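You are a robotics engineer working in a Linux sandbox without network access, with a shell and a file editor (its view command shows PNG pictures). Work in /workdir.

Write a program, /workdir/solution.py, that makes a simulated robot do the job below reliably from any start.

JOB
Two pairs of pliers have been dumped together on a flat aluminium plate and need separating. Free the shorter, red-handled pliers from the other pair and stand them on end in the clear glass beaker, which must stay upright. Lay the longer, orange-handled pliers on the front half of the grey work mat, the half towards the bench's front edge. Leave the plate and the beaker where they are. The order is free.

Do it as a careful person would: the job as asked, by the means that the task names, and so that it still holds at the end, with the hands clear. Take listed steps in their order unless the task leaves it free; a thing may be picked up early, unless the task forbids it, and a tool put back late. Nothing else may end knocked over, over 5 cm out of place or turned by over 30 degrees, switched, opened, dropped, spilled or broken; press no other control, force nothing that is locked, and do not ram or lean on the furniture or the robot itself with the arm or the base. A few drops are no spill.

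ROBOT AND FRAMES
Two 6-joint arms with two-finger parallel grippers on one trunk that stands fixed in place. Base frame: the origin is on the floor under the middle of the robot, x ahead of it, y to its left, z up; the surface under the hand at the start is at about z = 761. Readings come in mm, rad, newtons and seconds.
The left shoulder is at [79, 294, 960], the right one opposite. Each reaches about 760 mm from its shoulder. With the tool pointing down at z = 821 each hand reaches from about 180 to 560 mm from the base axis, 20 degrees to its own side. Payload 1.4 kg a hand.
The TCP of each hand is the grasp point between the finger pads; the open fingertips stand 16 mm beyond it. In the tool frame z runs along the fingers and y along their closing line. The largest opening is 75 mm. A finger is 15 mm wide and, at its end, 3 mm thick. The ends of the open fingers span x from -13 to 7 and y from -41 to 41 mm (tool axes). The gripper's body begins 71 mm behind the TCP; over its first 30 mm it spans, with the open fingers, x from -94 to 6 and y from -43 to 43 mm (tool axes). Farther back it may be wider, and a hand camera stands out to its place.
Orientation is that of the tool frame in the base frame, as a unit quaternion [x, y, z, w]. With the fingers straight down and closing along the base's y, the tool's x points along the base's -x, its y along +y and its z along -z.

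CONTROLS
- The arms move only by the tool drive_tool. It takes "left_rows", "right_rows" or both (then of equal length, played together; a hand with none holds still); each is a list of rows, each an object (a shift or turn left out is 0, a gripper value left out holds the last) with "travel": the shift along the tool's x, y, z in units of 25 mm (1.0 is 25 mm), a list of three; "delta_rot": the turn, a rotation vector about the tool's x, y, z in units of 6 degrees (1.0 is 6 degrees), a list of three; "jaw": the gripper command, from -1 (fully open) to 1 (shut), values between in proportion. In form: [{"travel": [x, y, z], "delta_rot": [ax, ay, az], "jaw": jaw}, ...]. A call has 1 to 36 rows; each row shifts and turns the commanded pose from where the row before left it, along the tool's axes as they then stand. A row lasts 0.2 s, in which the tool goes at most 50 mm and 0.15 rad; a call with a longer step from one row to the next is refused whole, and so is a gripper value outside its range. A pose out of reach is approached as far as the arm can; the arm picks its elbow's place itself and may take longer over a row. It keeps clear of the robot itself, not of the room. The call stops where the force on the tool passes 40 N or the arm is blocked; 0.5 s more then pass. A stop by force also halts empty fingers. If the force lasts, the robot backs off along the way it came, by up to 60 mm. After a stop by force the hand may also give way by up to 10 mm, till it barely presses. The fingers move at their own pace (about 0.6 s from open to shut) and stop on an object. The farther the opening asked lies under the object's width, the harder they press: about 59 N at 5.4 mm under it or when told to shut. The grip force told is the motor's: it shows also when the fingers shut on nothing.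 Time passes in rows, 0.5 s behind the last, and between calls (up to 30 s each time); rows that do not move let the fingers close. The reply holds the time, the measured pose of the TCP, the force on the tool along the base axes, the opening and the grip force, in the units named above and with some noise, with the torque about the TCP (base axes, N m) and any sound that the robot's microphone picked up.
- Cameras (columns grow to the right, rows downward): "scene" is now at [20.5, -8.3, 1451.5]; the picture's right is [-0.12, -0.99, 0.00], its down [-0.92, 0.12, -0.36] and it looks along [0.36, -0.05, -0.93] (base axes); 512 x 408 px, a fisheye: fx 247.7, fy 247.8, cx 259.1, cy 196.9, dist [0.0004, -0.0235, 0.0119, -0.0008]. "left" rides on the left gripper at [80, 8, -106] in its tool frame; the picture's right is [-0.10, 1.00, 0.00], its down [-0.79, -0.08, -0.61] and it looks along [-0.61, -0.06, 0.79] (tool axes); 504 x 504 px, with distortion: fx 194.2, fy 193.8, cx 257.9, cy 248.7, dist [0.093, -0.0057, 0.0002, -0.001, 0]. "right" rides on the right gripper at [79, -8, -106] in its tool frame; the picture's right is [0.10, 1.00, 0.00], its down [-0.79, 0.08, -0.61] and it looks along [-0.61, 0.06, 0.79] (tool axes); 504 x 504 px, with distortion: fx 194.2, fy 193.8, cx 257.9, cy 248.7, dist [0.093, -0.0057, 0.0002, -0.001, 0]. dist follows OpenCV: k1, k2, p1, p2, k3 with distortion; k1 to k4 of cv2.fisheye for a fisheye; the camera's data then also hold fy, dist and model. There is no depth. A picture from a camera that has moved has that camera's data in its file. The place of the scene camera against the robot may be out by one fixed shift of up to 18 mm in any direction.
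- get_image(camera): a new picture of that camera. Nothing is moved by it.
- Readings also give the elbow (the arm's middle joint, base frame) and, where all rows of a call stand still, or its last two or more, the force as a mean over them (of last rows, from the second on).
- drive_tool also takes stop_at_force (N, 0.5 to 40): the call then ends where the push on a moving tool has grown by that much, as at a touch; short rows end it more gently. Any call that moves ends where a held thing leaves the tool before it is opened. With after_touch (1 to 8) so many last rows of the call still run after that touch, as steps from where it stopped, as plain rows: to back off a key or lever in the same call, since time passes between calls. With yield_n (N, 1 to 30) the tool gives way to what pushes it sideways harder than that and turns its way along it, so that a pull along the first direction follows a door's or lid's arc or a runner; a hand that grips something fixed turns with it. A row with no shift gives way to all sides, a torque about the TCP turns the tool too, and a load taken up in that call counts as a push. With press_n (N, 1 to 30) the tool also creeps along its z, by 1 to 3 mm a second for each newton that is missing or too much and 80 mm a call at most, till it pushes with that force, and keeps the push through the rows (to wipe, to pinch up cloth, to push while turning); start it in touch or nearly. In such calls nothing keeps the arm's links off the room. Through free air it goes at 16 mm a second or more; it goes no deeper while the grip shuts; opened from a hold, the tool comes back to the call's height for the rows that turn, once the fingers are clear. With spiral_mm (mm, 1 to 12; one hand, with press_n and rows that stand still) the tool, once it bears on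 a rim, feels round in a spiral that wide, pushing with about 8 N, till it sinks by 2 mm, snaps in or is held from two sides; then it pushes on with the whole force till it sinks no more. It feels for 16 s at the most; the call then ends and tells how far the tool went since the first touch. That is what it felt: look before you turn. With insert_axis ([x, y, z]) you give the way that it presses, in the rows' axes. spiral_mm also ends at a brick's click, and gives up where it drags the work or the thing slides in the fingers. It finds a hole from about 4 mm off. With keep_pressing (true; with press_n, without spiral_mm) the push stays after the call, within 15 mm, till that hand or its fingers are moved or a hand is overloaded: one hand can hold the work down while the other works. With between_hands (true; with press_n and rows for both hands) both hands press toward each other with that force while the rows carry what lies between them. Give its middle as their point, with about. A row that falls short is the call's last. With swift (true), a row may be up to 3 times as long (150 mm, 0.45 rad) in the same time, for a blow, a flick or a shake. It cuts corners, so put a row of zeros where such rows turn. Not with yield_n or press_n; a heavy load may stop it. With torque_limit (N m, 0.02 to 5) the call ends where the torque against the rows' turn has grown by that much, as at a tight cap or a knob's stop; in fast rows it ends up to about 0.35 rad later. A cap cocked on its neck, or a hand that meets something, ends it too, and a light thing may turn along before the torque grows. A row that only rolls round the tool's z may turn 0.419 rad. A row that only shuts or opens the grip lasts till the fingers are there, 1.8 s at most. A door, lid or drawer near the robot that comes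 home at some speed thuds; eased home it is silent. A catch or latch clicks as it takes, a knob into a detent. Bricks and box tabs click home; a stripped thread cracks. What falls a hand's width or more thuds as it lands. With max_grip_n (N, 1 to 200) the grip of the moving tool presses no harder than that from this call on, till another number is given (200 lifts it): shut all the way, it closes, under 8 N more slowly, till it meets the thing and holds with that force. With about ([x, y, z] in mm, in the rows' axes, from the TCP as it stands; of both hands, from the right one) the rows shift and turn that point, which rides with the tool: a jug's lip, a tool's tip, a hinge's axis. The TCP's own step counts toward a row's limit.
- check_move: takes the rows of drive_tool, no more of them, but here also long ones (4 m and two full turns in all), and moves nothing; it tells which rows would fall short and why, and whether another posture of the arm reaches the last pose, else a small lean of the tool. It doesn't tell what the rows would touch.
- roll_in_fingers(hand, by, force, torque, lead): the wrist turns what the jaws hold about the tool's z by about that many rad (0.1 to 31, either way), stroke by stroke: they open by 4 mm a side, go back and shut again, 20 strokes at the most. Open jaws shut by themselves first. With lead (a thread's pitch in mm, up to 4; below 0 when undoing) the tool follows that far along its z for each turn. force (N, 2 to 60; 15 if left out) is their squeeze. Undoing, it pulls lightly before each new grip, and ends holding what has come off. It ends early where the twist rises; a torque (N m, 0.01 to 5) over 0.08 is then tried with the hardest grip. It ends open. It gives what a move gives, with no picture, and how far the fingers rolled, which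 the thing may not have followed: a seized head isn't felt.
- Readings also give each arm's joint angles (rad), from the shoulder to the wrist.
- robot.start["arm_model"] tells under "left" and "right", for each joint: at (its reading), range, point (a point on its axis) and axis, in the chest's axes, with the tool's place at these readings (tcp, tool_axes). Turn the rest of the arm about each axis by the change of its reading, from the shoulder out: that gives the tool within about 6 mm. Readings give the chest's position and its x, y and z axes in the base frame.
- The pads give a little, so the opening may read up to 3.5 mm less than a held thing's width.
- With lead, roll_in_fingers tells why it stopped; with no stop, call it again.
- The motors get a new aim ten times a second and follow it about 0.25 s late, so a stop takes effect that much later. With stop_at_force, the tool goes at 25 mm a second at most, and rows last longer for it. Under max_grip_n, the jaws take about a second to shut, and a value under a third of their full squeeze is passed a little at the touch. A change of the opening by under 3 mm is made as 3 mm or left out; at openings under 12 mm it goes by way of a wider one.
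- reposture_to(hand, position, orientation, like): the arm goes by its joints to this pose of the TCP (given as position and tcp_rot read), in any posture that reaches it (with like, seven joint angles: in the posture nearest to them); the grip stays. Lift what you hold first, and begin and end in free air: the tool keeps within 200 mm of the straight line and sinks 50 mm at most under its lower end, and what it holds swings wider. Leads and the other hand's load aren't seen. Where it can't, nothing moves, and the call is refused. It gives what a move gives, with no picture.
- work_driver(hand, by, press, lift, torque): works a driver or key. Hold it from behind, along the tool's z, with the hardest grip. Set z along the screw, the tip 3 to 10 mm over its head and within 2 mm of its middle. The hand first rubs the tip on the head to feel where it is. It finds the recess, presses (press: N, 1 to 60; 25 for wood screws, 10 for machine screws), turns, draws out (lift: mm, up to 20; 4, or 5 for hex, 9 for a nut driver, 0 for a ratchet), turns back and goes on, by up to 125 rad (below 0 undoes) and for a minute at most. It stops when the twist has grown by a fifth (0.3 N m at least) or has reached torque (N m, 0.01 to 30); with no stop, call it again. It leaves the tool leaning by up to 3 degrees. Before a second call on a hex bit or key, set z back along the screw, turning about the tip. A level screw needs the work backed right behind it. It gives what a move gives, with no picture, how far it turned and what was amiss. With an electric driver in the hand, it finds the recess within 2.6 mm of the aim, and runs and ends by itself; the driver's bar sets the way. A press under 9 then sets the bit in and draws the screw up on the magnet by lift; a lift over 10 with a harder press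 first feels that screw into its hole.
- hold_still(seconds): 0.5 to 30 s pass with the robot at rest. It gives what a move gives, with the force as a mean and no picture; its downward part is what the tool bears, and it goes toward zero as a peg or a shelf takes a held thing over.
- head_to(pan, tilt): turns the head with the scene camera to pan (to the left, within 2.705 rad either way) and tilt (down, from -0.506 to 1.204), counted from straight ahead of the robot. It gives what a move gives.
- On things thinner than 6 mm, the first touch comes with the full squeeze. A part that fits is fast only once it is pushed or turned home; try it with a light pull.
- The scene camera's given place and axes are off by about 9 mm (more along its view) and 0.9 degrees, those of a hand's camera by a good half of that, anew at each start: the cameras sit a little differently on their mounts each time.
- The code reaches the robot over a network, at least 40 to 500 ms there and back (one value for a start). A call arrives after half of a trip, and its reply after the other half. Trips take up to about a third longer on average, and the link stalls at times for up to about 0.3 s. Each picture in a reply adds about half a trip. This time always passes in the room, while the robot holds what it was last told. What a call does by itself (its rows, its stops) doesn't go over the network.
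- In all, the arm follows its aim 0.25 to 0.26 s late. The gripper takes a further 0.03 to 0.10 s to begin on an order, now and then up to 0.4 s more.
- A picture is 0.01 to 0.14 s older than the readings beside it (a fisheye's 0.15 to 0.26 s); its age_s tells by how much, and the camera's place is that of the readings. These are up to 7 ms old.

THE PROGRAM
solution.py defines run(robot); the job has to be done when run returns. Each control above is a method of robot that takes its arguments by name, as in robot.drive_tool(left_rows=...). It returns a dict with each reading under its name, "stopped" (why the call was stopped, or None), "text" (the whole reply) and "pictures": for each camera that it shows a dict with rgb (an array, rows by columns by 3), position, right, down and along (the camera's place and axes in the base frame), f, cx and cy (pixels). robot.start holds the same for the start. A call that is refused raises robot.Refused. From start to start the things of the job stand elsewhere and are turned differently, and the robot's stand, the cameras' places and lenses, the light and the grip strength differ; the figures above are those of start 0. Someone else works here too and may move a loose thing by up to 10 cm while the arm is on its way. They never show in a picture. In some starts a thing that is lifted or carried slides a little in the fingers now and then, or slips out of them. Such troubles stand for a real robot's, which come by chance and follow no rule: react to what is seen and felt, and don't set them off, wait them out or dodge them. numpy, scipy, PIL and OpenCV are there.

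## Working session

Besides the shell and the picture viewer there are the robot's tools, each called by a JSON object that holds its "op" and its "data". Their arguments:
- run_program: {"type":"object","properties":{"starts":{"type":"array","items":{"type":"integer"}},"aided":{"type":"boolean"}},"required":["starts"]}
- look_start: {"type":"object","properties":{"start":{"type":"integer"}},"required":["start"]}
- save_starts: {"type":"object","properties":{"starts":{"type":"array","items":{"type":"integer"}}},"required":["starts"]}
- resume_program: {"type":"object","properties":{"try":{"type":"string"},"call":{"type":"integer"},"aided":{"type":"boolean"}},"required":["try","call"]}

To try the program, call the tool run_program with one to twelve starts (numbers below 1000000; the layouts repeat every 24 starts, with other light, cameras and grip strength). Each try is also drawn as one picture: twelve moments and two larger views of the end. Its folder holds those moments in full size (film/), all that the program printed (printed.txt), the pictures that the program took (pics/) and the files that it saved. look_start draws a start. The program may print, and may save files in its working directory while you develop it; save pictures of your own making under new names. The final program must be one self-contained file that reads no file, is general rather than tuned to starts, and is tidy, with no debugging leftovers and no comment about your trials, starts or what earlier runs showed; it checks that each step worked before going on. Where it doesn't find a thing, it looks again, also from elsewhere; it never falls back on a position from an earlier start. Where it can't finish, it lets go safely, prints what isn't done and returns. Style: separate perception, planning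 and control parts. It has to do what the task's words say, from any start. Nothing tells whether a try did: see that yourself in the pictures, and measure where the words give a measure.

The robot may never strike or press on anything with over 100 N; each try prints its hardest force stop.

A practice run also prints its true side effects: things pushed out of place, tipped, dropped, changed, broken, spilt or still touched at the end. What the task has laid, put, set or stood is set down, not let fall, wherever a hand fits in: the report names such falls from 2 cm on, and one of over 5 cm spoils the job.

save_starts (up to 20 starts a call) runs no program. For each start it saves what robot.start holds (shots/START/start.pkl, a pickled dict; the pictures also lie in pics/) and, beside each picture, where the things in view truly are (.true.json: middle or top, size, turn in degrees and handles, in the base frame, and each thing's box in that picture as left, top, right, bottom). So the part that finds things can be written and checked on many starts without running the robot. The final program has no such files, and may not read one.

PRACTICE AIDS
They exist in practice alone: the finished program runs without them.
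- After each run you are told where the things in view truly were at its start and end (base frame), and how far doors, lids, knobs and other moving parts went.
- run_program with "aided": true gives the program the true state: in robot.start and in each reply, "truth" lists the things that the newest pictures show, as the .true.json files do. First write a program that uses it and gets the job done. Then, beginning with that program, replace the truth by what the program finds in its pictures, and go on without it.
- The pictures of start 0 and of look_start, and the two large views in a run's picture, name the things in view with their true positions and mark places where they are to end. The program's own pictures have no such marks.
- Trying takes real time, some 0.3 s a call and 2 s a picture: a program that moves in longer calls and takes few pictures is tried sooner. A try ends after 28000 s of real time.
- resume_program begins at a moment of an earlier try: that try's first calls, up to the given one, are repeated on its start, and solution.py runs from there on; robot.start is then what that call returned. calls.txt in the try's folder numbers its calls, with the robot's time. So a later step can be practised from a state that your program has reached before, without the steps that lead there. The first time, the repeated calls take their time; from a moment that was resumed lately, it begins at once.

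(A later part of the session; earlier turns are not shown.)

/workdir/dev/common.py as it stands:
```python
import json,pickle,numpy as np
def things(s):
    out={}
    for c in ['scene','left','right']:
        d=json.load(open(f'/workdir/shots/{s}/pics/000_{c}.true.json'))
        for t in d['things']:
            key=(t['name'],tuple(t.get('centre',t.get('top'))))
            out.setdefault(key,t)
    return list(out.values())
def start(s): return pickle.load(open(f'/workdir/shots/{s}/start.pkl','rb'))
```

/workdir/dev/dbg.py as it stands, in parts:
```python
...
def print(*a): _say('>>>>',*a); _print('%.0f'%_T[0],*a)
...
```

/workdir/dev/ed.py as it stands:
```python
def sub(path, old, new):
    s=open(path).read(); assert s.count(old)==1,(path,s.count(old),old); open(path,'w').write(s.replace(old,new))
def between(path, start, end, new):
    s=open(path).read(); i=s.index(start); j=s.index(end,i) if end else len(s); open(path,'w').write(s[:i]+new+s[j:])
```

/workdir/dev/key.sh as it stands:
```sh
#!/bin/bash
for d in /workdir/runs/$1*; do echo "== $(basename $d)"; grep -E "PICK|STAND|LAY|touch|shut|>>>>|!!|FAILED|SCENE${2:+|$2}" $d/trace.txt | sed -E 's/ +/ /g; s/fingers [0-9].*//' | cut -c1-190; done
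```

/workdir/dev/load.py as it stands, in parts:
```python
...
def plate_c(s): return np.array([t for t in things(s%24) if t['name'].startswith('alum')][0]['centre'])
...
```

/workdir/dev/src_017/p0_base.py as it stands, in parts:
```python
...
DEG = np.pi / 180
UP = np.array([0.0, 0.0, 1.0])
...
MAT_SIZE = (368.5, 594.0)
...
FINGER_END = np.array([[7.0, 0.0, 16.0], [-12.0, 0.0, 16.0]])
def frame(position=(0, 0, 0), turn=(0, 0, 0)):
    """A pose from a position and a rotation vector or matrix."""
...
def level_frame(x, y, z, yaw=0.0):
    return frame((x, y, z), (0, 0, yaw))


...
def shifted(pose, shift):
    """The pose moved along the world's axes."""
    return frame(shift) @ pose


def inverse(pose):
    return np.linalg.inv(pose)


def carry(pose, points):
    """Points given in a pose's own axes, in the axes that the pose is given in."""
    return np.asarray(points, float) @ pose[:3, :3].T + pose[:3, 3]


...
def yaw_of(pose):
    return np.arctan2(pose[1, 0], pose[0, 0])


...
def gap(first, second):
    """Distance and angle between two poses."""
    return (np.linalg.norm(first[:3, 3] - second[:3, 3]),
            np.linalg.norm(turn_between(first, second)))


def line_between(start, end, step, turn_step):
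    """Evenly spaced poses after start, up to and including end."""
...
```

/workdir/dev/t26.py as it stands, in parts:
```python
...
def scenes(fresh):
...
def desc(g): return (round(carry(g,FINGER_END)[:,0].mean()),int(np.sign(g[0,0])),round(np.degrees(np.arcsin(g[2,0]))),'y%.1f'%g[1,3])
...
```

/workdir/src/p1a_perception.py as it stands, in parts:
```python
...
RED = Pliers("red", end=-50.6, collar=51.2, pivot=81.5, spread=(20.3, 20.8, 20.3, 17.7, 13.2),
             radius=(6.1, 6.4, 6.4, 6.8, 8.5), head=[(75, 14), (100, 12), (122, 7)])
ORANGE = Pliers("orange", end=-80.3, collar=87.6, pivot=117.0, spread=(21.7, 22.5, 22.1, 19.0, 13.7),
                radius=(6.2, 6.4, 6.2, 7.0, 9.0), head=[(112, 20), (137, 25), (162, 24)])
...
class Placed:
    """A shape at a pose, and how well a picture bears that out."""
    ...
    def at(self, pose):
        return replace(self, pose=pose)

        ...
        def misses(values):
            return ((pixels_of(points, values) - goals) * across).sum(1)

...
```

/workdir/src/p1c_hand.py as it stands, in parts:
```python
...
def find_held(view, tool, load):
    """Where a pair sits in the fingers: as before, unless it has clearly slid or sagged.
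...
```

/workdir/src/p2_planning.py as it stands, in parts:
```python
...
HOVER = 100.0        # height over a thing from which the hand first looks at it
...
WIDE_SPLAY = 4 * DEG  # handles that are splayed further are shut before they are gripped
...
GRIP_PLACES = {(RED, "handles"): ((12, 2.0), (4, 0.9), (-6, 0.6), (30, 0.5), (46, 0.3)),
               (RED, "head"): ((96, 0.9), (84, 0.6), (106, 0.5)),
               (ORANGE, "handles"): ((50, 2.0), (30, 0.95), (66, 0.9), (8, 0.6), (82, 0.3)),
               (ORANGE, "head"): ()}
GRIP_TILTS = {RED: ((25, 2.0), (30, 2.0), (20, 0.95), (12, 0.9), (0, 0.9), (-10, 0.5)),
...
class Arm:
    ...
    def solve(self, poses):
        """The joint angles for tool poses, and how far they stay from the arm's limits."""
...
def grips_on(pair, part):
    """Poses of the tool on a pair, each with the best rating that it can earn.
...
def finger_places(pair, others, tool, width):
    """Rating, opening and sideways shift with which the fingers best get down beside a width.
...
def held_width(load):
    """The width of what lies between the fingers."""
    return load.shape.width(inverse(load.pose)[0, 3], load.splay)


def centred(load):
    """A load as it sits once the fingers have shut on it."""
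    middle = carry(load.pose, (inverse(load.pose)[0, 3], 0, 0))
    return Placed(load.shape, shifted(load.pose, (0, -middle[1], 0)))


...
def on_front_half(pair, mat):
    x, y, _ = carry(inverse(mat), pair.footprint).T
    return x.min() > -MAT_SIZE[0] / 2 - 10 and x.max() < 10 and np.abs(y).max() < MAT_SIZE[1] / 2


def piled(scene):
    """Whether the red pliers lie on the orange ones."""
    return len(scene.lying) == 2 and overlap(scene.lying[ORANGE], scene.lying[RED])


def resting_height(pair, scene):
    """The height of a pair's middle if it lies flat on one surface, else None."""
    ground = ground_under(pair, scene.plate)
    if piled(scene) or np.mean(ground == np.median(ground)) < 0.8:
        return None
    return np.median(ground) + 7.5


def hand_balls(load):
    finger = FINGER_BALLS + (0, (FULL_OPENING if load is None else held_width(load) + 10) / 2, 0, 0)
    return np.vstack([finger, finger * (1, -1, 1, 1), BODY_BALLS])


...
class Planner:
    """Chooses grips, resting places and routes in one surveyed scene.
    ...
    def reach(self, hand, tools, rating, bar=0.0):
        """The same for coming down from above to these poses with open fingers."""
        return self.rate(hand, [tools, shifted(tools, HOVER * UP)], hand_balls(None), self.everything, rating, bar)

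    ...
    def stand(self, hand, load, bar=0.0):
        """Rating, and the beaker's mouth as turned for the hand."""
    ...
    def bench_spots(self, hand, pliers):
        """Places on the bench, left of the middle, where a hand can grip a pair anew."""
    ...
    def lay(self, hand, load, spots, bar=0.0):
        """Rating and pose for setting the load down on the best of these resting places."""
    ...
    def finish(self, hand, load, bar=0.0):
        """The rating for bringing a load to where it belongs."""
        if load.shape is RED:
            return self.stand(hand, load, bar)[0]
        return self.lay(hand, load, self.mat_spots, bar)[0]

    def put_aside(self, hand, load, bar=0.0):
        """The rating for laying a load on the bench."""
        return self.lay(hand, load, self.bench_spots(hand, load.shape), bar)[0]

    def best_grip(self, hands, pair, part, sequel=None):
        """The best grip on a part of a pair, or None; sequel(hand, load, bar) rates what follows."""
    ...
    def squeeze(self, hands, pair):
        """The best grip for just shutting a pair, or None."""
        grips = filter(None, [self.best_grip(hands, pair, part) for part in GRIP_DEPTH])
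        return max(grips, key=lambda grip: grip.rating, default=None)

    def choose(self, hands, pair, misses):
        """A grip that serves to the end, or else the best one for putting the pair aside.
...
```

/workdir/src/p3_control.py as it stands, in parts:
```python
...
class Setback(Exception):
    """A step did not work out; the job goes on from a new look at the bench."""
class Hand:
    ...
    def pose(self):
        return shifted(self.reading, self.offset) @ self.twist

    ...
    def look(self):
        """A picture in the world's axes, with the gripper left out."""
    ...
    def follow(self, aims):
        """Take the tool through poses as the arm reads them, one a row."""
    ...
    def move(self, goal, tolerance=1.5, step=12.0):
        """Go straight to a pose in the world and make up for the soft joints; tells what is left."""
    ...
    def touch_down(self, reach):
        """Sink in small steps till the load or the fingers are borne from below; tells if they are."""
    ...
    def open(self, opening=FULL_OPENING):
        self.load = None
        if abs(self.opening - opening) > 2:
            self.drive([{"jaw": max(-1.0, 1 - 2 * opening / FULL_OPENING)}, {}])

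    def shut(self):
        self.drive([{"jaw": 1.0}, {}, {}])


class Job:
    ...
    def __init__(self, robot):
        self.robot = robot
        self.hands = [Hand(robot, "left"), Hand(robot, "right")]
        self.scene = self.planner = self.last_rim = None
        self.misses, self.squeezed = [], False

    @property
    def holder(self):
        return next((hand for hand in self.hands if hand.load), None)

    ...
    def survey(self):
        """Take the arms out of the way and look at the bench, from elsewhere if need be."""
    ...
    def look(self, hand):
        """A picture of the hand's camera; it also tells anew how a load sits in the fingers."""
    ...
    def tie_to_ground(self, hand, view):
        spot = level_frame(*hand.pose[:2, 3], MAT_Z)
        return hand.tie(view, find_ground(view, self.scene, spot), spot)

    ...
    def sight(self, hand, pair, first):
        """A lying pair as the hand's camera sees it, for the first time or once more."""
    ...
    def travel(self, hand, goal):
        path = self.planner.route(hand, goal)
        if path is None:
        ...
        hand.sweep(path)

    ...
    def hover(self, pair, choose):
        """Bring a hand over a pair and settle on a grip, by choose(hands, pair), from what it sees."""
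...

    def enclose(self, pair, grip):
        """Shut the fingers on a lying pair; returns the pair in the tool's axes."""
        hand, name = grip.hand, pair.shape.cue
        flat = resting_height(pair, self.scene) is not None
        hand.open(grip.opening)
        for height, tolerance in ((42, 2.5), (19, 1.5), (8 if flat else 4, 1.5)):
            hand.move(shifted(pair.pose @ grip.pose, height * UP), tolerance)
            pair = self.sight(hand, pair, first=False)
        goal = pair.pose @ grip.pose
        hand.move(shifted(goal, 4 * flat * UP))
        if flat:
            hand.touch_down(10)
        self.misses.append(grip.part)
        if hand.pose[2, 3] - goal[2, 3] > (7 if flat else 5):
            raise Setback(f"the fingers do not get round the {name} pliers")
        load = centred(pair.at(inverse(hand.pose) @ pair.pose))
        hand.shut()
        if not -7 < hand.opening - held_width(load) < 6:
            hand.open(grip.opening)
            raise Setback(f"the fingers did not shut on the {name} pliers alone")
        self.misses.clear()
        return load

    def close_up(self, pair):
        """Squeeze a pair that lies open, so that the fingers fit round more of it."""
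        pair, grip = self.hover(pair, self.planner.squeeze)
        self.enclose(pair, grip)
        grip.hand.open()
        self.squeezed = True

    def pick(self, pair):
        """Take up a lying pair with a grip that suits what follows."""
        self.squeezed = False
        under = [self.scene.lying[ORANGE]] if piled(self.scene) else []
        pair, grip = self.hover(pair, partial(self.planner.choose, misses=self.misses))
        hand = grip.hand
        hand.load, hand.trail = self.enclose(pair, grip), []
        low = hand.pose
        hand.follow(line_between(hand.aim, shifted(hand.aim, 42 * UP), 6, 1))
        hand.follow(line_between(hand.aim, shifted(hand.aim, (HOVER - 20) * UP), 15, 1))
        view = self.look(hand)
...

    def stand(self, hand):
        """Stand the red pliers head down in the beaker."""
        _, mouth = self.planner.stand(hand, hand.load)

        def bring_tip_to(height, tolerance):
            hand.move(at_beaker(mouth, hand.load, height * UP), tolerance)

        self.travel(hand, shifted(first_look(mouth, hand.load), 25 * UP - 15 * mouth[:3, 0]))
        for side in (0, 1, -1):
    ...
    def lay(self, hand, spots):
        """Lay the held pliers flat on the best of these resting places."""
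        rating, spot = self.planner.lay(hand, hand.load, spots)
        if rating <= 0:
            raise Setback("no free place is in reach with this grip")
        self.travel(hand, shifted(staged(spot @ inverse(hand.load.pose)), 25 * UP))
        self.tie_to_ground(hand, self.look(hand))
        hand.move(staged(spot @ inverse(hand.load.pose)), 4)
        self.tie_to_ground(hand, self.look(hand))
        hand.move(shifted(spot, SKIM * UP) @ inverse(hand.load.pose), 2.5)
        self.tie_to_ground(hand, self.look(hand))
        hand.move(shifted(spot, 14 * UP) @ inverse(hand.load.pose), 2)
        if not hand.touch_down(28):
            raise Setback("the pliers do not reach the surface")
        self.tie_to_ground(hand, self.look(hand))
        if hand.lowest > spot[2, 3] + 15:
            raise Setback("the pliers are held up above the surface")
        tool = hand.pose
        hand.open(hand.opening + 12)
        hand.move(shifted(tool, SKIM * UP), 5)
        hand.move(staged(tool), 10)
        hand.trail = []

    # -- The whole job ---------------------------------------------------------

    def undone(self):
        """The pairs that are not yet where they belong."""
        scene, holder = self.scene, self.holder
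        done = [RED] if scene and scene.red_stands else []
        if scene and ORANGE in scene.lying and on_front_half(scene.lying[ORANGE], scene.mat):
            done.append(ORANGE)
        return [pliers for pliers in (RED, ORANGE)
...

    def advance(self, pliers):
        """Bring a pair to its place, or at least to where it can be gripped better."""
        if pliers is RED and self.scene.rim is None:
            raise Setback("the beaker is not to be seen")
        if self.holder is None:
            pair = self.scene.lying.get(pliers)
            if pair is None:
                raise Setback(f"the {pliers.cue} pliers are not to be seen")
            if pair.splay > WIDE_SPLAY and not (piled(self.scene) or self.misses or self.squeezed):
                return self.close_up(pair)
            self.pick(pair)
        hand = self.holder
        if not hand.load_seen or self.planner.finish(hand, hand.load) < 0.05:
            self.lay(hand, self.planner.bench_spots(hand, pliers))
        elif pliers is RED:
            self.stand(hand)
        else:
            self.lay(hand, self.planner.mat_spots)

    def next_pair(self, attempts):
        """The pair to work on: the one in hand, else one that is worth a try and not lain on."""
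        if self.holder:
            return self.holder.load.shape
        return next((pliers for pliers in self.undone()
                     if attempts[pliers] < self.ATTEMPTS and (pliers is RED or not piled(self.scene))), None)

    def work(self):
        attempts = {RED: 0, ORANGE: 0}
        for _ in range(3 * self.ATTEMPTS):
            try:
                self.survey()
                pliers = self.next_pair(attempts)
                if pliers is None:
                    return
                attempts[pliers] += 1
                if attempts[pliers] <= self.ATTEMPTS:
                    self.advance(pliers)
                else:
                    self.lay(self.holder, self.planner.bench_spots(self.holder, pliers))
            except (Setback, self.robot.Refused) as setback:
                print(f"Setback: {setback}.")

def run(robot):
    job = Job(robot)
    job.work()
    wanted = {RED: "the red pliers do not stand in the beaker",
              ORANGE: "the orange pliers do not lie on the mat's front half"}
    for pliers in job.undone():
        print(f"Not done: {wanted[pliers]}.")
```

```bash
cd /workdir; tail -22 runs/019_start13/trace.txt | cut -c1-170; dev/key.sh 019_start6 near| cut -c1-150 | sed -n '14,40p'; sed -n 1,32p runs/019_start19/trace.txt | cut -c1-170
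```

```text
112.0   move to [399.4  96.1 790.2] left [ 0.3 -1.   0.6] 0.2deg lag [-2.7 -1.7  4.6]
115.5   touch True tips z 772.0 lag [-3.1 -2.3 10.2]
117.0   shut 54.4 fingers 5 [-1.   3.8 -3.1]
121.0   #19 held 49/61 change [ 0.2 -0.6 -0. ] [0.8 0.1 0. ] grip at [30.5  0.3 14.9] splay 0.0
121.0   #19 ground 92/102
121.0   #19 tie d [-2.5  5.9  0.2] offset [21.5 19.3 -1.9] twist [-0.2 -0.9 -2.2]
121.0 LAY 0.83 (array([540.9, 308.9, 775.7]), array([-91.,   0.,  15.]))
126.5   sweep left [462.1 302.  861.4] lag [ -9.    1.8 -10.6] 2.7deg
126.5   #20 held 53/61 change [ 0.2  0.3 -0. ] [0.1 0.1 0. ] grip at [30.3 -0.  14.9] splay -0.0
126.5   #20 ground 77/76
126.5   #20 tie d [  5.1 -13.    2.6] offset [26.7  6.3  0.7] twist [-4.1  1.2 -3.2]
130.0   move to [492.3 319.6 845.1] left [-0.5 -0.   0. ] 0.4deg lag [-12.8   0.4 -21.1]
130.0   #21 held 52/61 change [-0.   0.1 -0. ] [-0.3 -0.1 -0.1] grip at [30.4  0.  14.9] splay -0.1
130.0   #21 ground 45/49
130.0   #21 tie d [-0.1 -0.1 -0.9] offset [26.5  6.2 -0.2] twist [-4.2  1.6 -3.5]
132.4   !! drive_tool stopped in row 5 (left hand): the held thing left the tool; the commanded pose is now the measured one | []
132.4 >>>> Setback: the orange pliers have slipped out of the fingers.
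134.0   move to [493.  320.5 844.6] left [ 3.  -1.7 -2.9] 0.4deg lag [ 3.  -1.7 -2.9]
135.3   move to [490.3 309.4 862.4] left [-5.   1.2 -1.6] 1.0deg lag [-2.  -0.5 -4.4]
138.8   sweep left [ 260.2  410.5 1034.7] lag [ 4.  -0.3 -0.1] 0.3deg
140.0   standing 84 [ 391.2 -243.8]
140.0 #22 SCENE plate [399.1  88.7] rim [ 391.2 -243.8] stands True {'orange': [546, 354, 769, -86, 0, 92]}
 80.3 touch True lowest z 768.2 ypr [ -63.1 89.1 -122.6] lag [-1. 3.2 3.7]
 96.5 #14 SCENE plate [373.4 66.4] rim [ 297. -140.2] stands True {'orange': [379, 107, 776, -91, 0, 94]}
 96.5 PICK orange ['handles', 'finish'] ('0.83', 'left', 30, 1, 12, 0.0, 74)
107.5 #15 near 92/94 [377.9 105.7 775.8] [-90.6 -0.4 -0.1] splay 0.1
107.5 PICK orange ['handles', 'finish'] ('0.83', 'left', 30, 1, 12, 0.0, 74)
110.6 #16 near FAILED 45/94 [388. 105.9 775.5] [-96. -0.3 -0.1] splay 0.2
110.6 >>>> Setback: the orange pliers are not where they were.
119.8 #17 SCENE plate [373.6 66.6] rim [ 296.8 -140.2] stands True {'orange': [364, 108, 775, -84, 13, 94]}
119.8 PICK orange ['handles'] None
119.8 PICK orange ['head'] None
119.8 >>>> Setback: no hand has a useful grip on the orange pliers.
127.9 #18 SCENE plate [373.6 66.5] rim [ 296.8 -140.3] stands True {'orange': [364, 107, 775, -84, 13, 94]}
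127.9 PICK orange ['handles'] ('0.03', 'left', 82, -1, 0, 0.0, 74)
127.9 PICK orange ['head'] None
142.0 #19 near 75/78 [363.8 106.9 777.4] [-84.1 -0.5 -0.2] splay 12.5
142.0 PICK orange ['handles'] ('0.04', 'left', 82, -1, 0, 0.0, 74)
142.0 PICK orange ['head'] None
145.6 #20 near 67/69 [363.8 107.1 778.3] [-84.2 -0.6 -0.2] splay 12.6
150.2 #21 near 64/68 [363.7 106.8 778.9] [-84. -0.5 -0.2] splay 12.7
155.4 #22 near 60/65 [363.6 106.3 778.9] [-84. -0.4 0.1] splay 12.6
163.3 touch True tips z 773.0 lag [ 3.3 -0.6 12.5]
165.0 shut 49.6 
180.6 #23 SCENE plate [373.5 66. ] rim [ 297.4 -140.6] stands True {'orange': [368, 102, 776, -85, 0, 94]}
180.6 PICK orange ['handles', 'finish'] ('0.59', 'left', 50, -1, 0, 0.0, 75)
194.2 #24 near 92/94 [366.8 101.1 776.2] [-84.9 -0.2 0. ] splay -0.0
194.2 PICK orange ['handles', 'finish'] ('0.59', 'left', 50, -1, 0, 0.0, 75)
198.1 #25 near 80/82 [366.4 99.6 776.1] [-84.9 -0.5 0.1] splay 0.1
  2.8   sweep left [ 255.   408.7 1032.4] lag [-1.2 -2.1 -2.4] 0.7deg
  6.7   sweep right [ 255.  -409.1 1034.3] lag [-1.2  1.7 -0.5] 0.4deg
  8.1 #3 SCENE plate [327.6 111.4] rim [ 301.1 -152.3] stands False {'orange': [330, 152, 776, -89, 0, 80], 'red': [339, 153, 787, -91, 1, 94]}
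  8.1 PICK red ['handles', 'finish'] ('0.86', 'left', 12, 1, 25, -5.0, 75)
 15.6   sweep left [335.6 146.4 901.5] lag [2.3 0.7 1.9] 0.8deg
 15.6   #4 tie d [  9.2 -15.5   6. ] offset [  9.2 -15.5   6. ] twist [-0.4  1.3 -2.1]
 15.6   #4 near 94/94 [335.7 150.8 787.4] [-91.5  -1.2   6.4] splay 0.2
 15.6   #4 near 37/36 [327.4 151.  775.5] [-89.6  -0.6  -0.3] splay 0.1
 15.6 PICK red ['handles', 'finish'] ('0.77', 'left', 12, 1, 25, -6.0, 75)
 20.4   move to [328.2 143.7 840.9] left [-1.7  0.7 -1.6] 0.4deg lag [-4.5 -1.8 -1.3]
 20.4   #5 tie d [-0.8  0.3  0.1] offset [  8.4 -15.2   6.1] twist [-0.9  2.  -1.9]
 20.4   #5 near 94/94 [336.5 151.2 789.2] [-91.5  -2.5   6.7] splay 0.1
 23.8   move to [329.  144.4 819.8] left [-0.  -0.2  0.2] 0.4deg lag [3.1 0.4 1.3]
 23.8   #6 tie d [0.3 1.4 0.2] offset [  8.7 -13.8   6.3] twist [-0.7  2.  -2. ]
 23.8   #6 near 93/94 [336.2 151.6 790.1] [-91.6  -3.    9.4] splay 0.0
 25.5   move to [328.2 144.9 805.4] left [-1.2  0.4  0. ] 0.2deg lag [2.2 0.1 1.7]
 25.5   #7 tie d [-0.1  0.8 -0.5] offset [  8.6 -13.    5.8] twist [-0.5  2.3 -2.1]
 25.5   #7 near 93/92 [336.  151.8 789.9] [-91.7  -4.2   7.5] splay -0.1
 27.9   move to [328.3 145.4 801.6] left [-0.4 -0.5  0.1] 0.2deg lag [-1.2 -1.   0.5]
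 33.9   shut 63.3 fingers 4 [-2.2 -1.1 -3. ]
 35.2 >>>> Setback: the fingers did not shut on the red pliers alone.
 35.2   move to [327.2 145.3 805.5] left [ 0.7 -0.3 -3.7] 2.2deg lag [-1.2 -0.9  0.6]
 36.2   move to [329.6 144.9 820.6] left [-2.   0.4 -2.4] 0.8deg lag [-3.3 -0.5 -1.8]
 37.3   move to [326.2 144.2 839.8] left [ 1.   0.2 -0.6] 0.5deg lag [-2.3 -0.3 -2.4]
 39.2   move to [344.5 130.3 907.5] left [ 2.1  2.1 -0.7] 0.8deg lag [-0.2  1.7 -3.1]
 43.5   sweep left [ 256.5  409.3 1030.3] lag [ 0.3 -1.5 -4.5] 1.0deg
 44.6 #8 SCENE plate [327.7 112. ] rim [ 301.  -152.1] stands False {'orange': [327, 153, 776, -87, 0, 78], 'red': [336, 153, 787, -92, 0, 94]}
 44.6 PICK red ['handles', 'finish'] ('0.89', 'left', 12, 1, 25, -5.0, 75)
 44.6 PICK red ['handles', 'put_aside'] ('0.95', 'left', 12, -1, 25, -4.0, 75)
 44.6 PICK red ['head', 'put_aside'] ('0.90', 'left', 96, -1, 14, -0.1, 69)
 57.2   sweep left [322.4  72.8 900. ] lag [-0.4  1.1  2.6] 0.6deg
 57.2   #9 tie d [-2.4  1.3 -7.5] offset [  6.8 -14.2  -1.6] twist [ 2.7 -0.1 -1.9]
```

View /workdir/runs/019_start13/film.png

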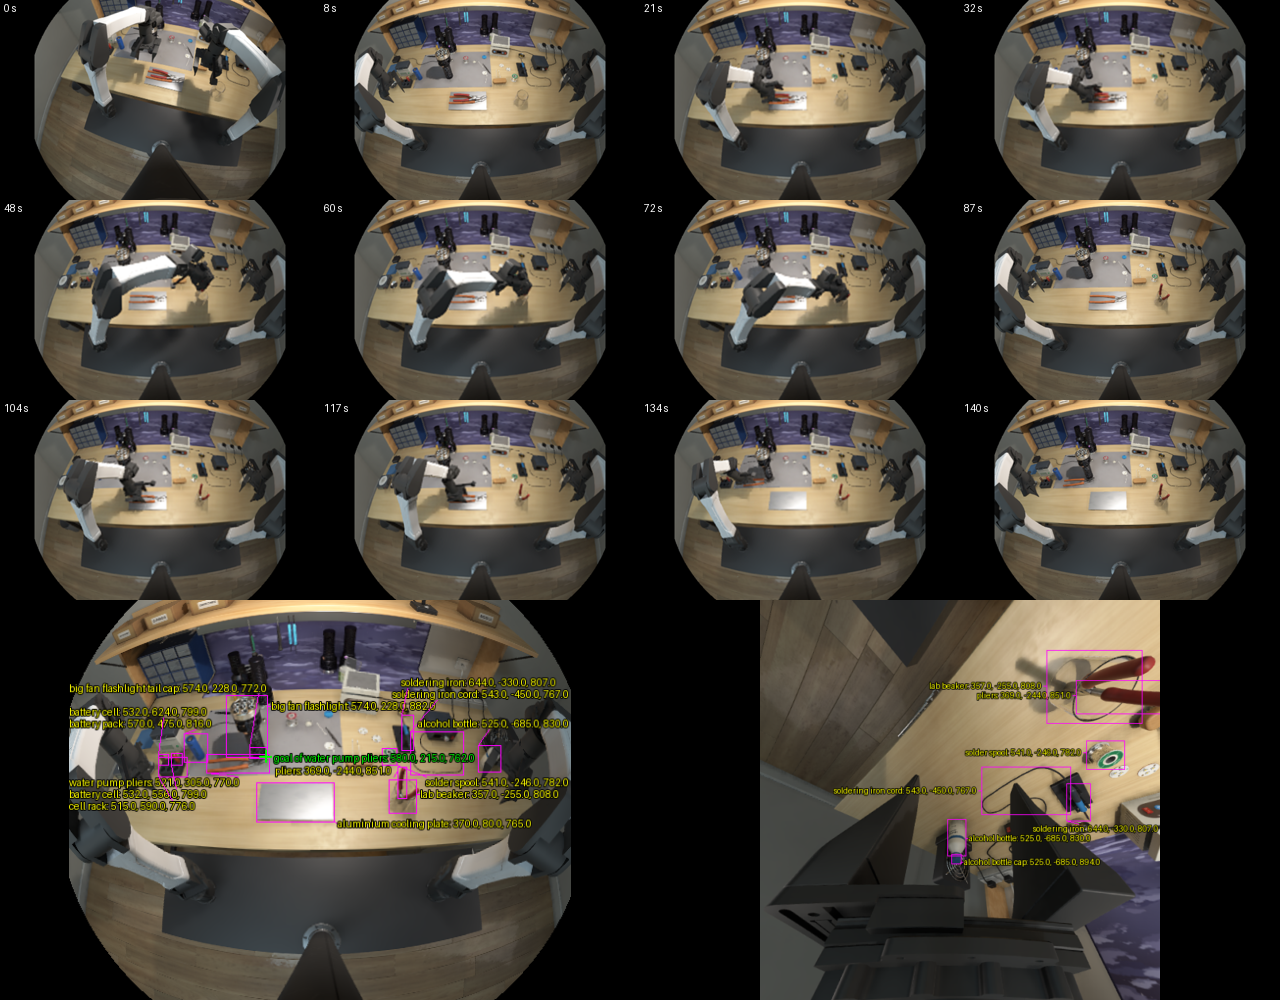

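```bash
cd /workdir && cat > /tmp/e5.py <<'EOF'
exec(open('dev/ed.py').read())
P0='src/p0_base.py'; P1='src/p1a_perception.py'; PC='src/p1c_hand.py'; P2='src/p2_planning.py'; P3='src/p3_control.py'
sub(P2,'(ORANGE, "head"): ()}','(ORANGE, "head"): ((88, 0.9), (95, 0.6))}')
sub(P2,'x.min() > -MAT_SIZE[0] / 2 - 10 and x.max() < 10','x.min() > -MAT_SIZE[0] / 2 - 6 and x.max() < 6')
between(P3,'    def enclose(self','    def stand(self, hand):','''    def enclose(self, pair, grip):
        """Shut the fingers on a lying pair; returns the pair in the tool's axes."""
        hand = grip.hand
        flat = resting_height(pair, self.scene) is not None
        hand.open(grip.opening)
        for height, tolerance in ((42, 2.5), (19, 1.5), (8 if flat else 4, 1.5)):
            hand.move(shifted(pair.pose @ grip.pose, height * UP), tolerance)
            pair = self.sight(hand, pair, first=False)
        goal = pair.pose @ grip.pose
        hand.move(shifted(goal, 4 * flat * UP))
        if flat:
            hand.touch_down(10)
        if hand.pose[2, 3] - goal[2, 3] > (7 if flat else 5):
            self.misses.append(grip.part)
            raise Setback(f"the fingers do not get round the {pair.shape.cue} pliers")
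        load = centred(pair.at(inverse(hand.pose) @ pair.pose))
        hand.shut()
        return load

    def close_up(self, pair):
        """Squeeze a pair that lies open, so that the fingers fit round more of it."""
        self.squeezes += 1
        pair, grip = self.hover(pair, self.planner.squeeze)
        self.enclose(pair, grip)
        grip.hand.open()

    def pick(self, pair):
        """Take up a lying pair with a grip that suits what follows."""
        self.squeezes = 0
        under = [self.scene.lying[ORANGE]] if piled(self.scene) else []
        pair, grip = self.hover(pair, partial(self.planner.choose, misses=self.misses))
        hand, load = grip.hand, self.enclose(pair, grip)
        if not -7 < hand.opening - held_width(load) < 6:
            self.misses.append(grip.part)
            hand.open(grip.opening)
            raise Setback(f"the fingers did not shut on the {pair.shape.cue} pliers alone")
        hand.load, hand.trail, self.source = load, [], hand.pose
        self.orange_set_down &= pair.shape is not ORANGE
        hand.follow(line_between(hand.aim, shifted(hand.aim, 42 * UP), 6, 1))
        hand.follow(line_between(hand.aim, shifted(hand.aim, (HOVER - 20) * UP), 15, 1))
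        view = self.look(hand)
        if any(find_held(view, hand.pose, other.at(inverse(self.source) @ other.pose)) for other in under):
            self.misses.append(grip.part)
            self.put_back(hand)
            raise Setback("the orange pliers came along")
        self.misses.clear()
        self.tie_to_ground(hand, view)

    def put_back(self, hand):
        """Set the load down where it was taken from."""
        above = shifted(self.source, HOVER * UP)
        if gap(hand.pose, above)[0] > 60:
            self.travel(hand, above)
            self.tie_to_ground(hand, self.look(hand))
        hand.move(shifted(self.source, 15 * UP), 3)
        hand.touch_down(30)
        hand.open()
        hand.move(above, 10)
        hand.trail = []

''')
sub(P3,'''        self.misses, self.squeezed = [], False
''','''        self.source = None            # the hand's pose when it last took up a pair
        self.misses = []              # the parts on which grips have failed since then
        self.squeezes = 0             # tries since then to shut a pair that lies open
        self.orange_set_down = True   # false from its lift till it is laid down
''')
sub(P3,'''        hand.open(hand.opening + 12)
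''','''        self.orange_set_down |= hand.load.shape is ORANGE
        hand.open(hand.opening + 12)
''')
between(P3,'    def advance(self, pliers):','def run(robot):','''    def advance(self, pliers):
        """Bring a pair to its place, or at least to where it can be gripped better."""
        if pliers is RED and self.scene.rim is None:
            raise Setback("the beaker is not to be seen")
        if self.holder is None:
            pair = self.scene.lying.get(pliers)
            if pair is None:
                raise Setback(f"the {pliers.cue} pliers are not to be seen")
            if pair.splay > WIDE_SPLAY and self.squeezes < 2 and not piled(self.scene):
                return self.close_up(pair)
            self.pick(pair)
        hand = self.holder
        if not hand.load_seen or self.planner.finish(hand, hand.load) < 0.05:
            self.put_aside(hand)
        elif pliers is RED:
            self.stand(hand)
        else:
            self.lay(hand, self.planner.mat_spots)

    def next_pair(self, attempts):
        """The pair to work on: the one in hand, else one that is worth a try and not lain on.

        Orange pliers that have fallen onto their place are taken up and laid down properly.
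        """
        if self.holder:
            return self.holder.load.shape
        wanted = self.undone() + ([] if self.orange_set_down else [ORANGE])
        return next((pliers for pliers in wanted
                     if attempts[pliers] < self.ATTEMPTS and (pliers is RED or not piled(self.scene))), None)

    def work(self):
        attempts = {RED: 0, ORANGE: 0}
        for _ in range(3 * self.ATTEMPTS):
            try:
                self.survey()
                pliers = self.next_pair(attempts)
                if pliers is None:
                    return
                attempts[pliers] += 1
                if attempts[pliers] <= self.ATTEMPTS:
                    self.advance(pliers)
                else:
                    self.put_back(self.holder)
            except (Setback, self.robot.Refused) as setback:
                print(f"Setback: {setback}.")


''')
sub(P3,'''    # -- The whole job''','''    def put_aside(self, hand):
        """Lay the load on the bench, or else back where it was."""
        if self.planner.put_aside(hand, hand.load) > 0:
            self.lay(hand, self.planner.bench_spots(hand, hand.load.shape))
        else:
            self.put_back(hand)

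    # -- The whole job''')
sub(P3,'''        rating, spot = self.planner.lay(hand, hand.load, spots)
        if rating <= 0:
            raise Setback("no free place is in reach with this grip")
''','''        _, spot = self.planner.lay(hand, hand.load, spots)
''')
EOF
python /tmp/e5.py && src/build.sh dev && cat > dev/t50.py <<'EOF'
from t26 import *
for n,sc,hands in scenes(0):
    del sc.lying[RED]; sc.red_stands=True; o=sc.lying[ORANGE]; P=Planner(sc); rng=np.random.default_rng(n); out=[]
    for k in range(6):
        p=sc.lying[ORANGE]=Placed(ORANGE,level_frame(*(o.pose[:2,3]+rng.uniform(-60,60,2)),776,yaw_of(o.pose)+rng.uniform(-50,50)*DEG),13*DEG)
        g=P.squeeze(hands,p); out.append('%.2f%s'%(g.rating,g.hand.side[0]) if g else 'None')
    print(n,*out)
EOF
cd dev && python t50.py
```

```text
1723 solution.py
0 0.90l 0.90r 0.51l 0.90l None 0.90l
1 0.80l 0.29r 0.39r 0.63l 0.80l 0.25l
2 0.63r 0.90l 0.58l 0.90l 0.90l 0.80l
4 None 0.90l None 0.80l 0.69l 0.80l
7 0.80r 0.45r 0.90r None 0.29l 0.90r
9 0.20r 0.78l 0.90l 0.80l 0.80l None
11 0.50l 0.14l 0.12l 0.41l 0.29l 0.50l
15 0.87l 0.50l 0.50l 0.29l 0.90l 0.80l
16 0.38l 0.90l 0.80l None 0.50l 0.50l
17 0.25r 0.90l 0.69r 0.90l 0.78l 0.90l
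19 0.90l 0.80l 0.80l 0.56l 0.49l 0.80l
20 0.44l 0.50l 0.90r 0.50l 0.25r 0.90l
```

```bash
cd /workdir/dev && cat > t51.py <<'EOF'
from t26 import *
res=[]
for n,sc,hands in scenes(0):
    del sc.lying[RED]; sc.red_stands=True; o=sc.lying[ORANGE]; P=Planner(sc); rng=np.random.default_rng(n); out=[]
    for k in range(8):
        a=rng.uniform(0,7); d=rng.uniform(20,100)*np.array([np.cos(a),np.sin(a)]); dy=rng.uniform(-60,60)
        p=sc.lying[ORANGE]=Placed(ORANGE,level_frame(*(o.pose[:2,3]+d),776,yaw_of(o.pose)+dy*DEG),13*DEG)
        if P.everything.query(p.footprint)[0].min()<8: continue
        P=Planner(sc)
        g=P.squeeze(hands,p); p=sc.lying[ORANGE]=Placed(ORANGE,p.pose); g2=P.choose(hands,p,[])
        fin=bool(g2 and P.finish(g2.hand,centred(p.at(inverse(g2.pose))))>.05)
        res.append((g.rating if g else 0,g2.rating if g2 else 0,fin))
        if min(res[-1][:2])<.15:
            t=np.array([p.pose@x for x,_ in grips_on(p,'head')]); 
            print(n,plate_c(n)[:2],d.round(),round(dy),np.round(res[-1],2).tolist(),g2 and (g2.hand.side,desc(g2.pose)),'margins',[h.arm.solve(shifted(t,-h.offset))[1].max().round(2) for h in hands],flush=True)
res=np.array(res); print(len(res),np.percentile(res[:,:2],[5,10,25,50],axis=0).round(2).tolist(),res[:,2].mean())
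EOF
time python t51.py
```

```text
0 [320.  80.] [-35. -70.] 5 [0.0, 0.61, 1.0] ('right', (66, 1, 12, 'y0.0')) margins [np.float64(0.58), np.float64(0.75)]
0 [320.  80.] [-27.  47.] -57 [0.0, 0.83, 1.0] ('left', (50, 1, 12, 'y0.0')) margins [np.float64(0.83), np.float64(0.47)]
1 [420.  30.] [79. 15.] 5 [0.0, 0.5, 1.0] ('left', (8, -1, -10, 'y0.0')) margins [np.float64(0.03), np.float64(0.26)]
4 [370.  30.] [58. 19.] 57 [0.0, 0.58, 1.0] ('left', (8, -1, 0, 'y0.0')) margins [np.float64(0.16), np.float64(0.03)]
4 [370.  30.] [ 27. -21.] 45 [0.0, 0.65, 1.0] ('right', (50, 1, 12, 'y0.0')) margins [np.float64(0.19), np.float64(0.3)]
7 [320.  30.] [-30. -87.] 33 [0.0, 0.64, 1.0] ('right', (50, 1, 12, 'y0.0')) margins [np.float64(0.34), np.float64(0.73)]
7 [320.  30.] [86.  3.] 36 [0.0, 0.6, 1.0] ('left', (8, -1, 0, 'y0.0')) margins [np.float64(0.25), np.float64(0.22)]
7 [320.  30.] [-35. -93.] -34 [0.0, 0.58, 1.0] ('left', (50, 1, 24, 'y0.0')) margins [np.float64(0.5), np.float64(0.84)]
9 [370. 130.] [42. -8.] 12 [0.0, 0.62, 1.0] ('left', (30, 1, 24, 'y0.0')) margins [np.float64(0.5), np.float64(0.2)]
9 [370. 130.] [ 32. -32.] 25 [0.0, 0.6, 1.0] ('left', (8, -1, 0, 'y0.0')) margins [np.float64(0.45), np.float64(0.26)]
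11 [420. 130.] [-17. -46.] 1 [0.0, 0.83, 1.0] ('left', (50, 1, 24, 'y0.0')) margins [np.float64(0.49), np.float64(0.34)]
11 [420. 130.] [ 53. -51.] 1 [0.0, 0.83, 1.0] ('left', (50, 1, 12, 'y0.0')) margins [np.float64(0.25), np.float64(0.09)]
11 [420. 130.] [ 54. -34.] 58 [0.0, 0.49, 1.0] ('left', (50, -1, -10, 'y0.0')) margins [np.float64(-0.09), np.float64(-0.12)]
15 [370.  30.] [70. 43.] 41 [0.0, 0.58, 1.0] ('left', (30, -1, 0, 'y0.0')) margins [np.float64(0.2), np.float64(-0.12)]
15 [370.  30.] [57.  4.] 56 [0.0, 0.6, 1.0] ('left', (8, -1, 0, 'y0.0')) margins [np.float64(0.11), np.float64(0.14)]
16 [420.  30.] [ 27. -21.] 23 [0.14, 0.5, 1.0] ('left', (30, -1, -10, 'y0.0')) margins [np.float64(-0.12), np.float64(0.25)]
16 [420.  30.] [35. 67.] 55 [0.0, 0.6, 1.0] ('left', (8, -1, 0, 'y0.0')) margins [np.float64(0.15), np.float64(-0.12)]
17 [370. 130.] [40.  4.] 12 [0.0, 0.83, 1.0] ('left', (30, 1, 24, 'y0.0')) margins [np.float64(0.52), np.float64(0.17)]
19 [320. 130.] [-92.  19.] -27 [0.0, 0.36, 1.0] ('left', (50, 1, 24, 'y0.0')) margins [np.float64(0.81), np.float64(0.54)]
93 [[0.0, 0.5], [0.0, 0.58], [0.25, 0.6], [0.48, 0.78]] 1.0
real	2m17.538s
user	2m15.665s
sys	0m0.208s
```

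```bash
cd /workdir/dev && cat > t52.py <<'EOF'
from t26 import *
C={0:[(-35,-70,5),(-27,47,-57)],11:[(-17,-46,1),(53,-51,1)],17:[(40,4,12)],9:[(42,-8,12)],19:[(-92,19,-27)]}
for n,sc,hands in scenes(0):
    if n not in C: continue
    del sc.lying[RED]; sc.red_stands=True; o=sc.lying[ORANGE]; P=Planner(sc)
    for x,y,dy in C[n]:
        p=sc.lying[ORANGE]=Placed(ORANGE,level_frame(*(o.pose[:2,3]+(x,y)),776,yaw_of(o.pose)+dy*DEG),13*DEG)
        print(n,x,y,dy)
        for g,c in list(grips_on(p,'head'))[:8:2]:
            t=p.pose@g; h=hands[0]; b=hand_balls(None); cs=carry(t,b[:,:3]); d,i=P.everything.query(cs); k=(d-b[:,3]).argmin()
            print('   ',desc(g),c,'play %.2f'%finger_places(p,[],t,held_width(p.at(inverse(g))))[0],'reach %.2f'%P.reach(h,t[None],[2])[0],'margin %.2f'%h.arm.solve(shifted(t[None],-h.offset))[1][0],'ball',k,'room %.0f'%(d-b[:,3]).min(),'at',carry(inverse(o.pose),P.everything.data[i[k]]))
EOF
python t52.py
```

```text
0 -35 -70 5
    (88, 1, 12, 'y0.0') 0.25 play -0.00 reach -1.82 margin -0.36 ball 20 room 20 at [256.   -5.2 148.3]
    (88, 1, 0, 'y-0.0') 0.25 play -0.00 reach -2.06 margin -0.41 ball 20 room 4 at [264.7   0.5 122.6]
    (88, -1, 12, 'y-0.0') 0.9 play 0.92 reach -0.15 margin 0.27 ball 19 room -23 at [250.2  -8.9 165.4]
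    (88, -1, 0, 'y0.0') 0.9 play 0.80 reach -1.30 margin 0.45 ball 19 room 9 at [250.2  -8.9 165.4]
0 -27 47 -57
    (88, 1, 12, 'y-0.0') 0.25 play -0.00 reach 0.33 margin 0.72 ball 0 room 10 at [ -28.7 -125.7  -15.6]
    (88, 1, 0, 'y-0.0') 0.25 play -0.00 reach -0.56 margin 0.64 ball 20 room -11 at [  55.3 -184.8  121.3]
    (88, -1, 12, 'y-0.0') 0.9 play 0.92 reach -0.98 margin 0.60 ball 19 room -21 at [  56.3 -184.9  161.3]
    (88, -1, 0, 'y-0.0') 0.9 play 0.80 reach -0.36 margin 0.57 ball 16 room -6 at [  14.9 -185.4  102.2]
9 42 -8 12
    (88, 1, 12, 'y-0.0') 0.25 play -0.00 reach -0.33 margin -0.07 ball 20 room 22 at [163.5 118.6 134.4]
    (88, 1, 0, 'y-0.0') 0.25 play -0.00 reach -0.65 margin -0.13 ball 20 room 22 at [163.5 118.6 134.4]
    (88, -1, 12, 'y-0.0') 0.9 play 0.92 reach -0.42 margin 0.21 ball 19 room 5 at [170.3 118.  174.3]
    (88, -1, 0, 'y-0.0') 0.9 play 0.80 reach -1.63 margin 0.39 ball 5 room 0 at [162.5 131.3  64.5]
11 -17 -46 1
    (88, 1, 12, 'y-0.0') 0.25 play -0.00 reach -0.12 margin 0.05 ball 20 room -1 at [214.5  -7.8 141.7]
    (88, 1, 0, 'y0.0') 0.25 play -0.00 reach -0.09 margin -0.02 ball 20 room -15 at [223.4  -2.4 116. ]
    (88, -1, 12, 'y0.0') 0.9 play 0.92 reach -0.17 margin 0.24 ball 19 room -33 at [208.6 -11.3 158.8]
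    (88, -1, 0, 'y-0.0') 0.9 play 0.80 reach -0.80 margin 0.40 ball 19 room -13 at [205.6 -13.1 167.4]
11 53 -51 1
    (88, 1, 12, 'y0.0') 0.25 play -0.00 reach -0.37 margin 0.12 ball 20 room -6 at [217.2  53.3 133. ]
    (88, 1, 0, 'y0.0') 0.25 play -0.00 reach -0.94 margin 0.05 ball 20 room -20 at [223.2  49.7 115.8]
    (88, -1, 12, 'y0.0') 0.9 play 0.92 reach -0.62 margin -0.12 ball 19 room -28 at [208.3  58.8 158.6]
    (88, -1, 0, 'y0.0') 0.9 play 0.80 reach -0.62 margin 0.09 ball 19 room -20 at [198.   42.8 167.3]
17 40 4 12
    (88, 1, 12, 'y0.0') 0.25 play -0.00 reach -0.14 margin -0.03 ball 20 room 34 at [164.5 125.8 133.1]
    (88, 1, 0, 'y0.0') 0.25 play -0.00 reach -0.47 margin -0.09 ball 20 room 27 at [164.5 125.8 133.1]
    (88, -1, 12, 'y0.0') 0.9 play 0.92 reach -0.05 margin 0.26 ball 5 room 5 at [162.8 138.3  53.2]
    (88, -1, 0, 'y0.0') 0.9 play 0.80 reach -1.56 margin 0.42 ball 5 room 9 at [163.3 138.2  73.2]
19 -92 19 -27
    (88, 1, 12, 'y0.0') 0.25 play -0.00 reach 0.33 margin 0.40 ball 0 room 10 at [  43.8 -164.1  -18.3]
    (88, 1, 0, 'y-0.0') 0.25 play -0.00 reach 0.13 margin 0.24 ball 20 room 5 at [ 131.8 -202.3  118.8]
    (88, -1, 12, 'y-0.0') 0.9 play 0.92 reach -0.69 margin 0.79 ball 16 room -14 at [ 131.1 -201.9   78.8]
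    (88, -1, 0, 'y0.0') 0.9 play 0.80 reach -0.39 margin 0.65 ball 10 room -7 at [  70.7 -201.1   59.9]
```

```bash
cd /workdir/dev && cat > t53.py <<'EOF'
from t26 import *
import load
G=Planner.best_grip.__globals__
base=G['grips_on']
def yawed(pair,part):
    for g,c in base(pair,part):
        yield g,c
        if part=='head':
            for d in (-30,30):
                x=carry(g,FINGER_END)[:,0].mean(); yield frame((x,0,0),(0,0,d*DEG))@frame((-x,0,0))@g,min(c,.5)
res=[]
for n,sc,hands in scenes(0):
    del sc.lying[RED]; sc.red_stands=True; o=sc.lying[ORANGE]; P=Planner(sc); rng=np.random.default_rng(n); out=[]
    for k in range(10):
        a=rng.uniform(0,7); d=rng.uniform(15,100)*np.array([np.cos(a),np.sin(a)]); dy=rng.uniform(-45,45)
        p=sc.lying[ORANGE]=Placed(ORANGE,level_frame(*(o.pose[:2,3]+d),776,yaw_of(o.pose)+dy*DEG),13*DEG)
        if P.everything.query(p.footprint)[0].min()<8: continue
        r=[]
        for pl,gr in ((((88,.9),(95,.6)),base),(((88,.9),(95,.6),(103,.5)),base),(((88,.9),(95,.6),(103,.5)),yawed)):
            GRIP_PLACES[ORANGE,'head']=pl; G['grips_on']=gr; g=P.squeeze(hands,p); r.append(g.rating if g else 0)
        res.append(r)
res=np.array(res); print(len(res),(res<.03).mean(0).round(2).tolist(),(res<.15).mean(0).round(2).tolist())
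EOF
time python t53.py
```

```text
113 [0.13, 0.11, 0.11] [0.18, 0.16, 0.16]
real	0m28.978s
user	0m28.521s
sys	0m0.180s
```

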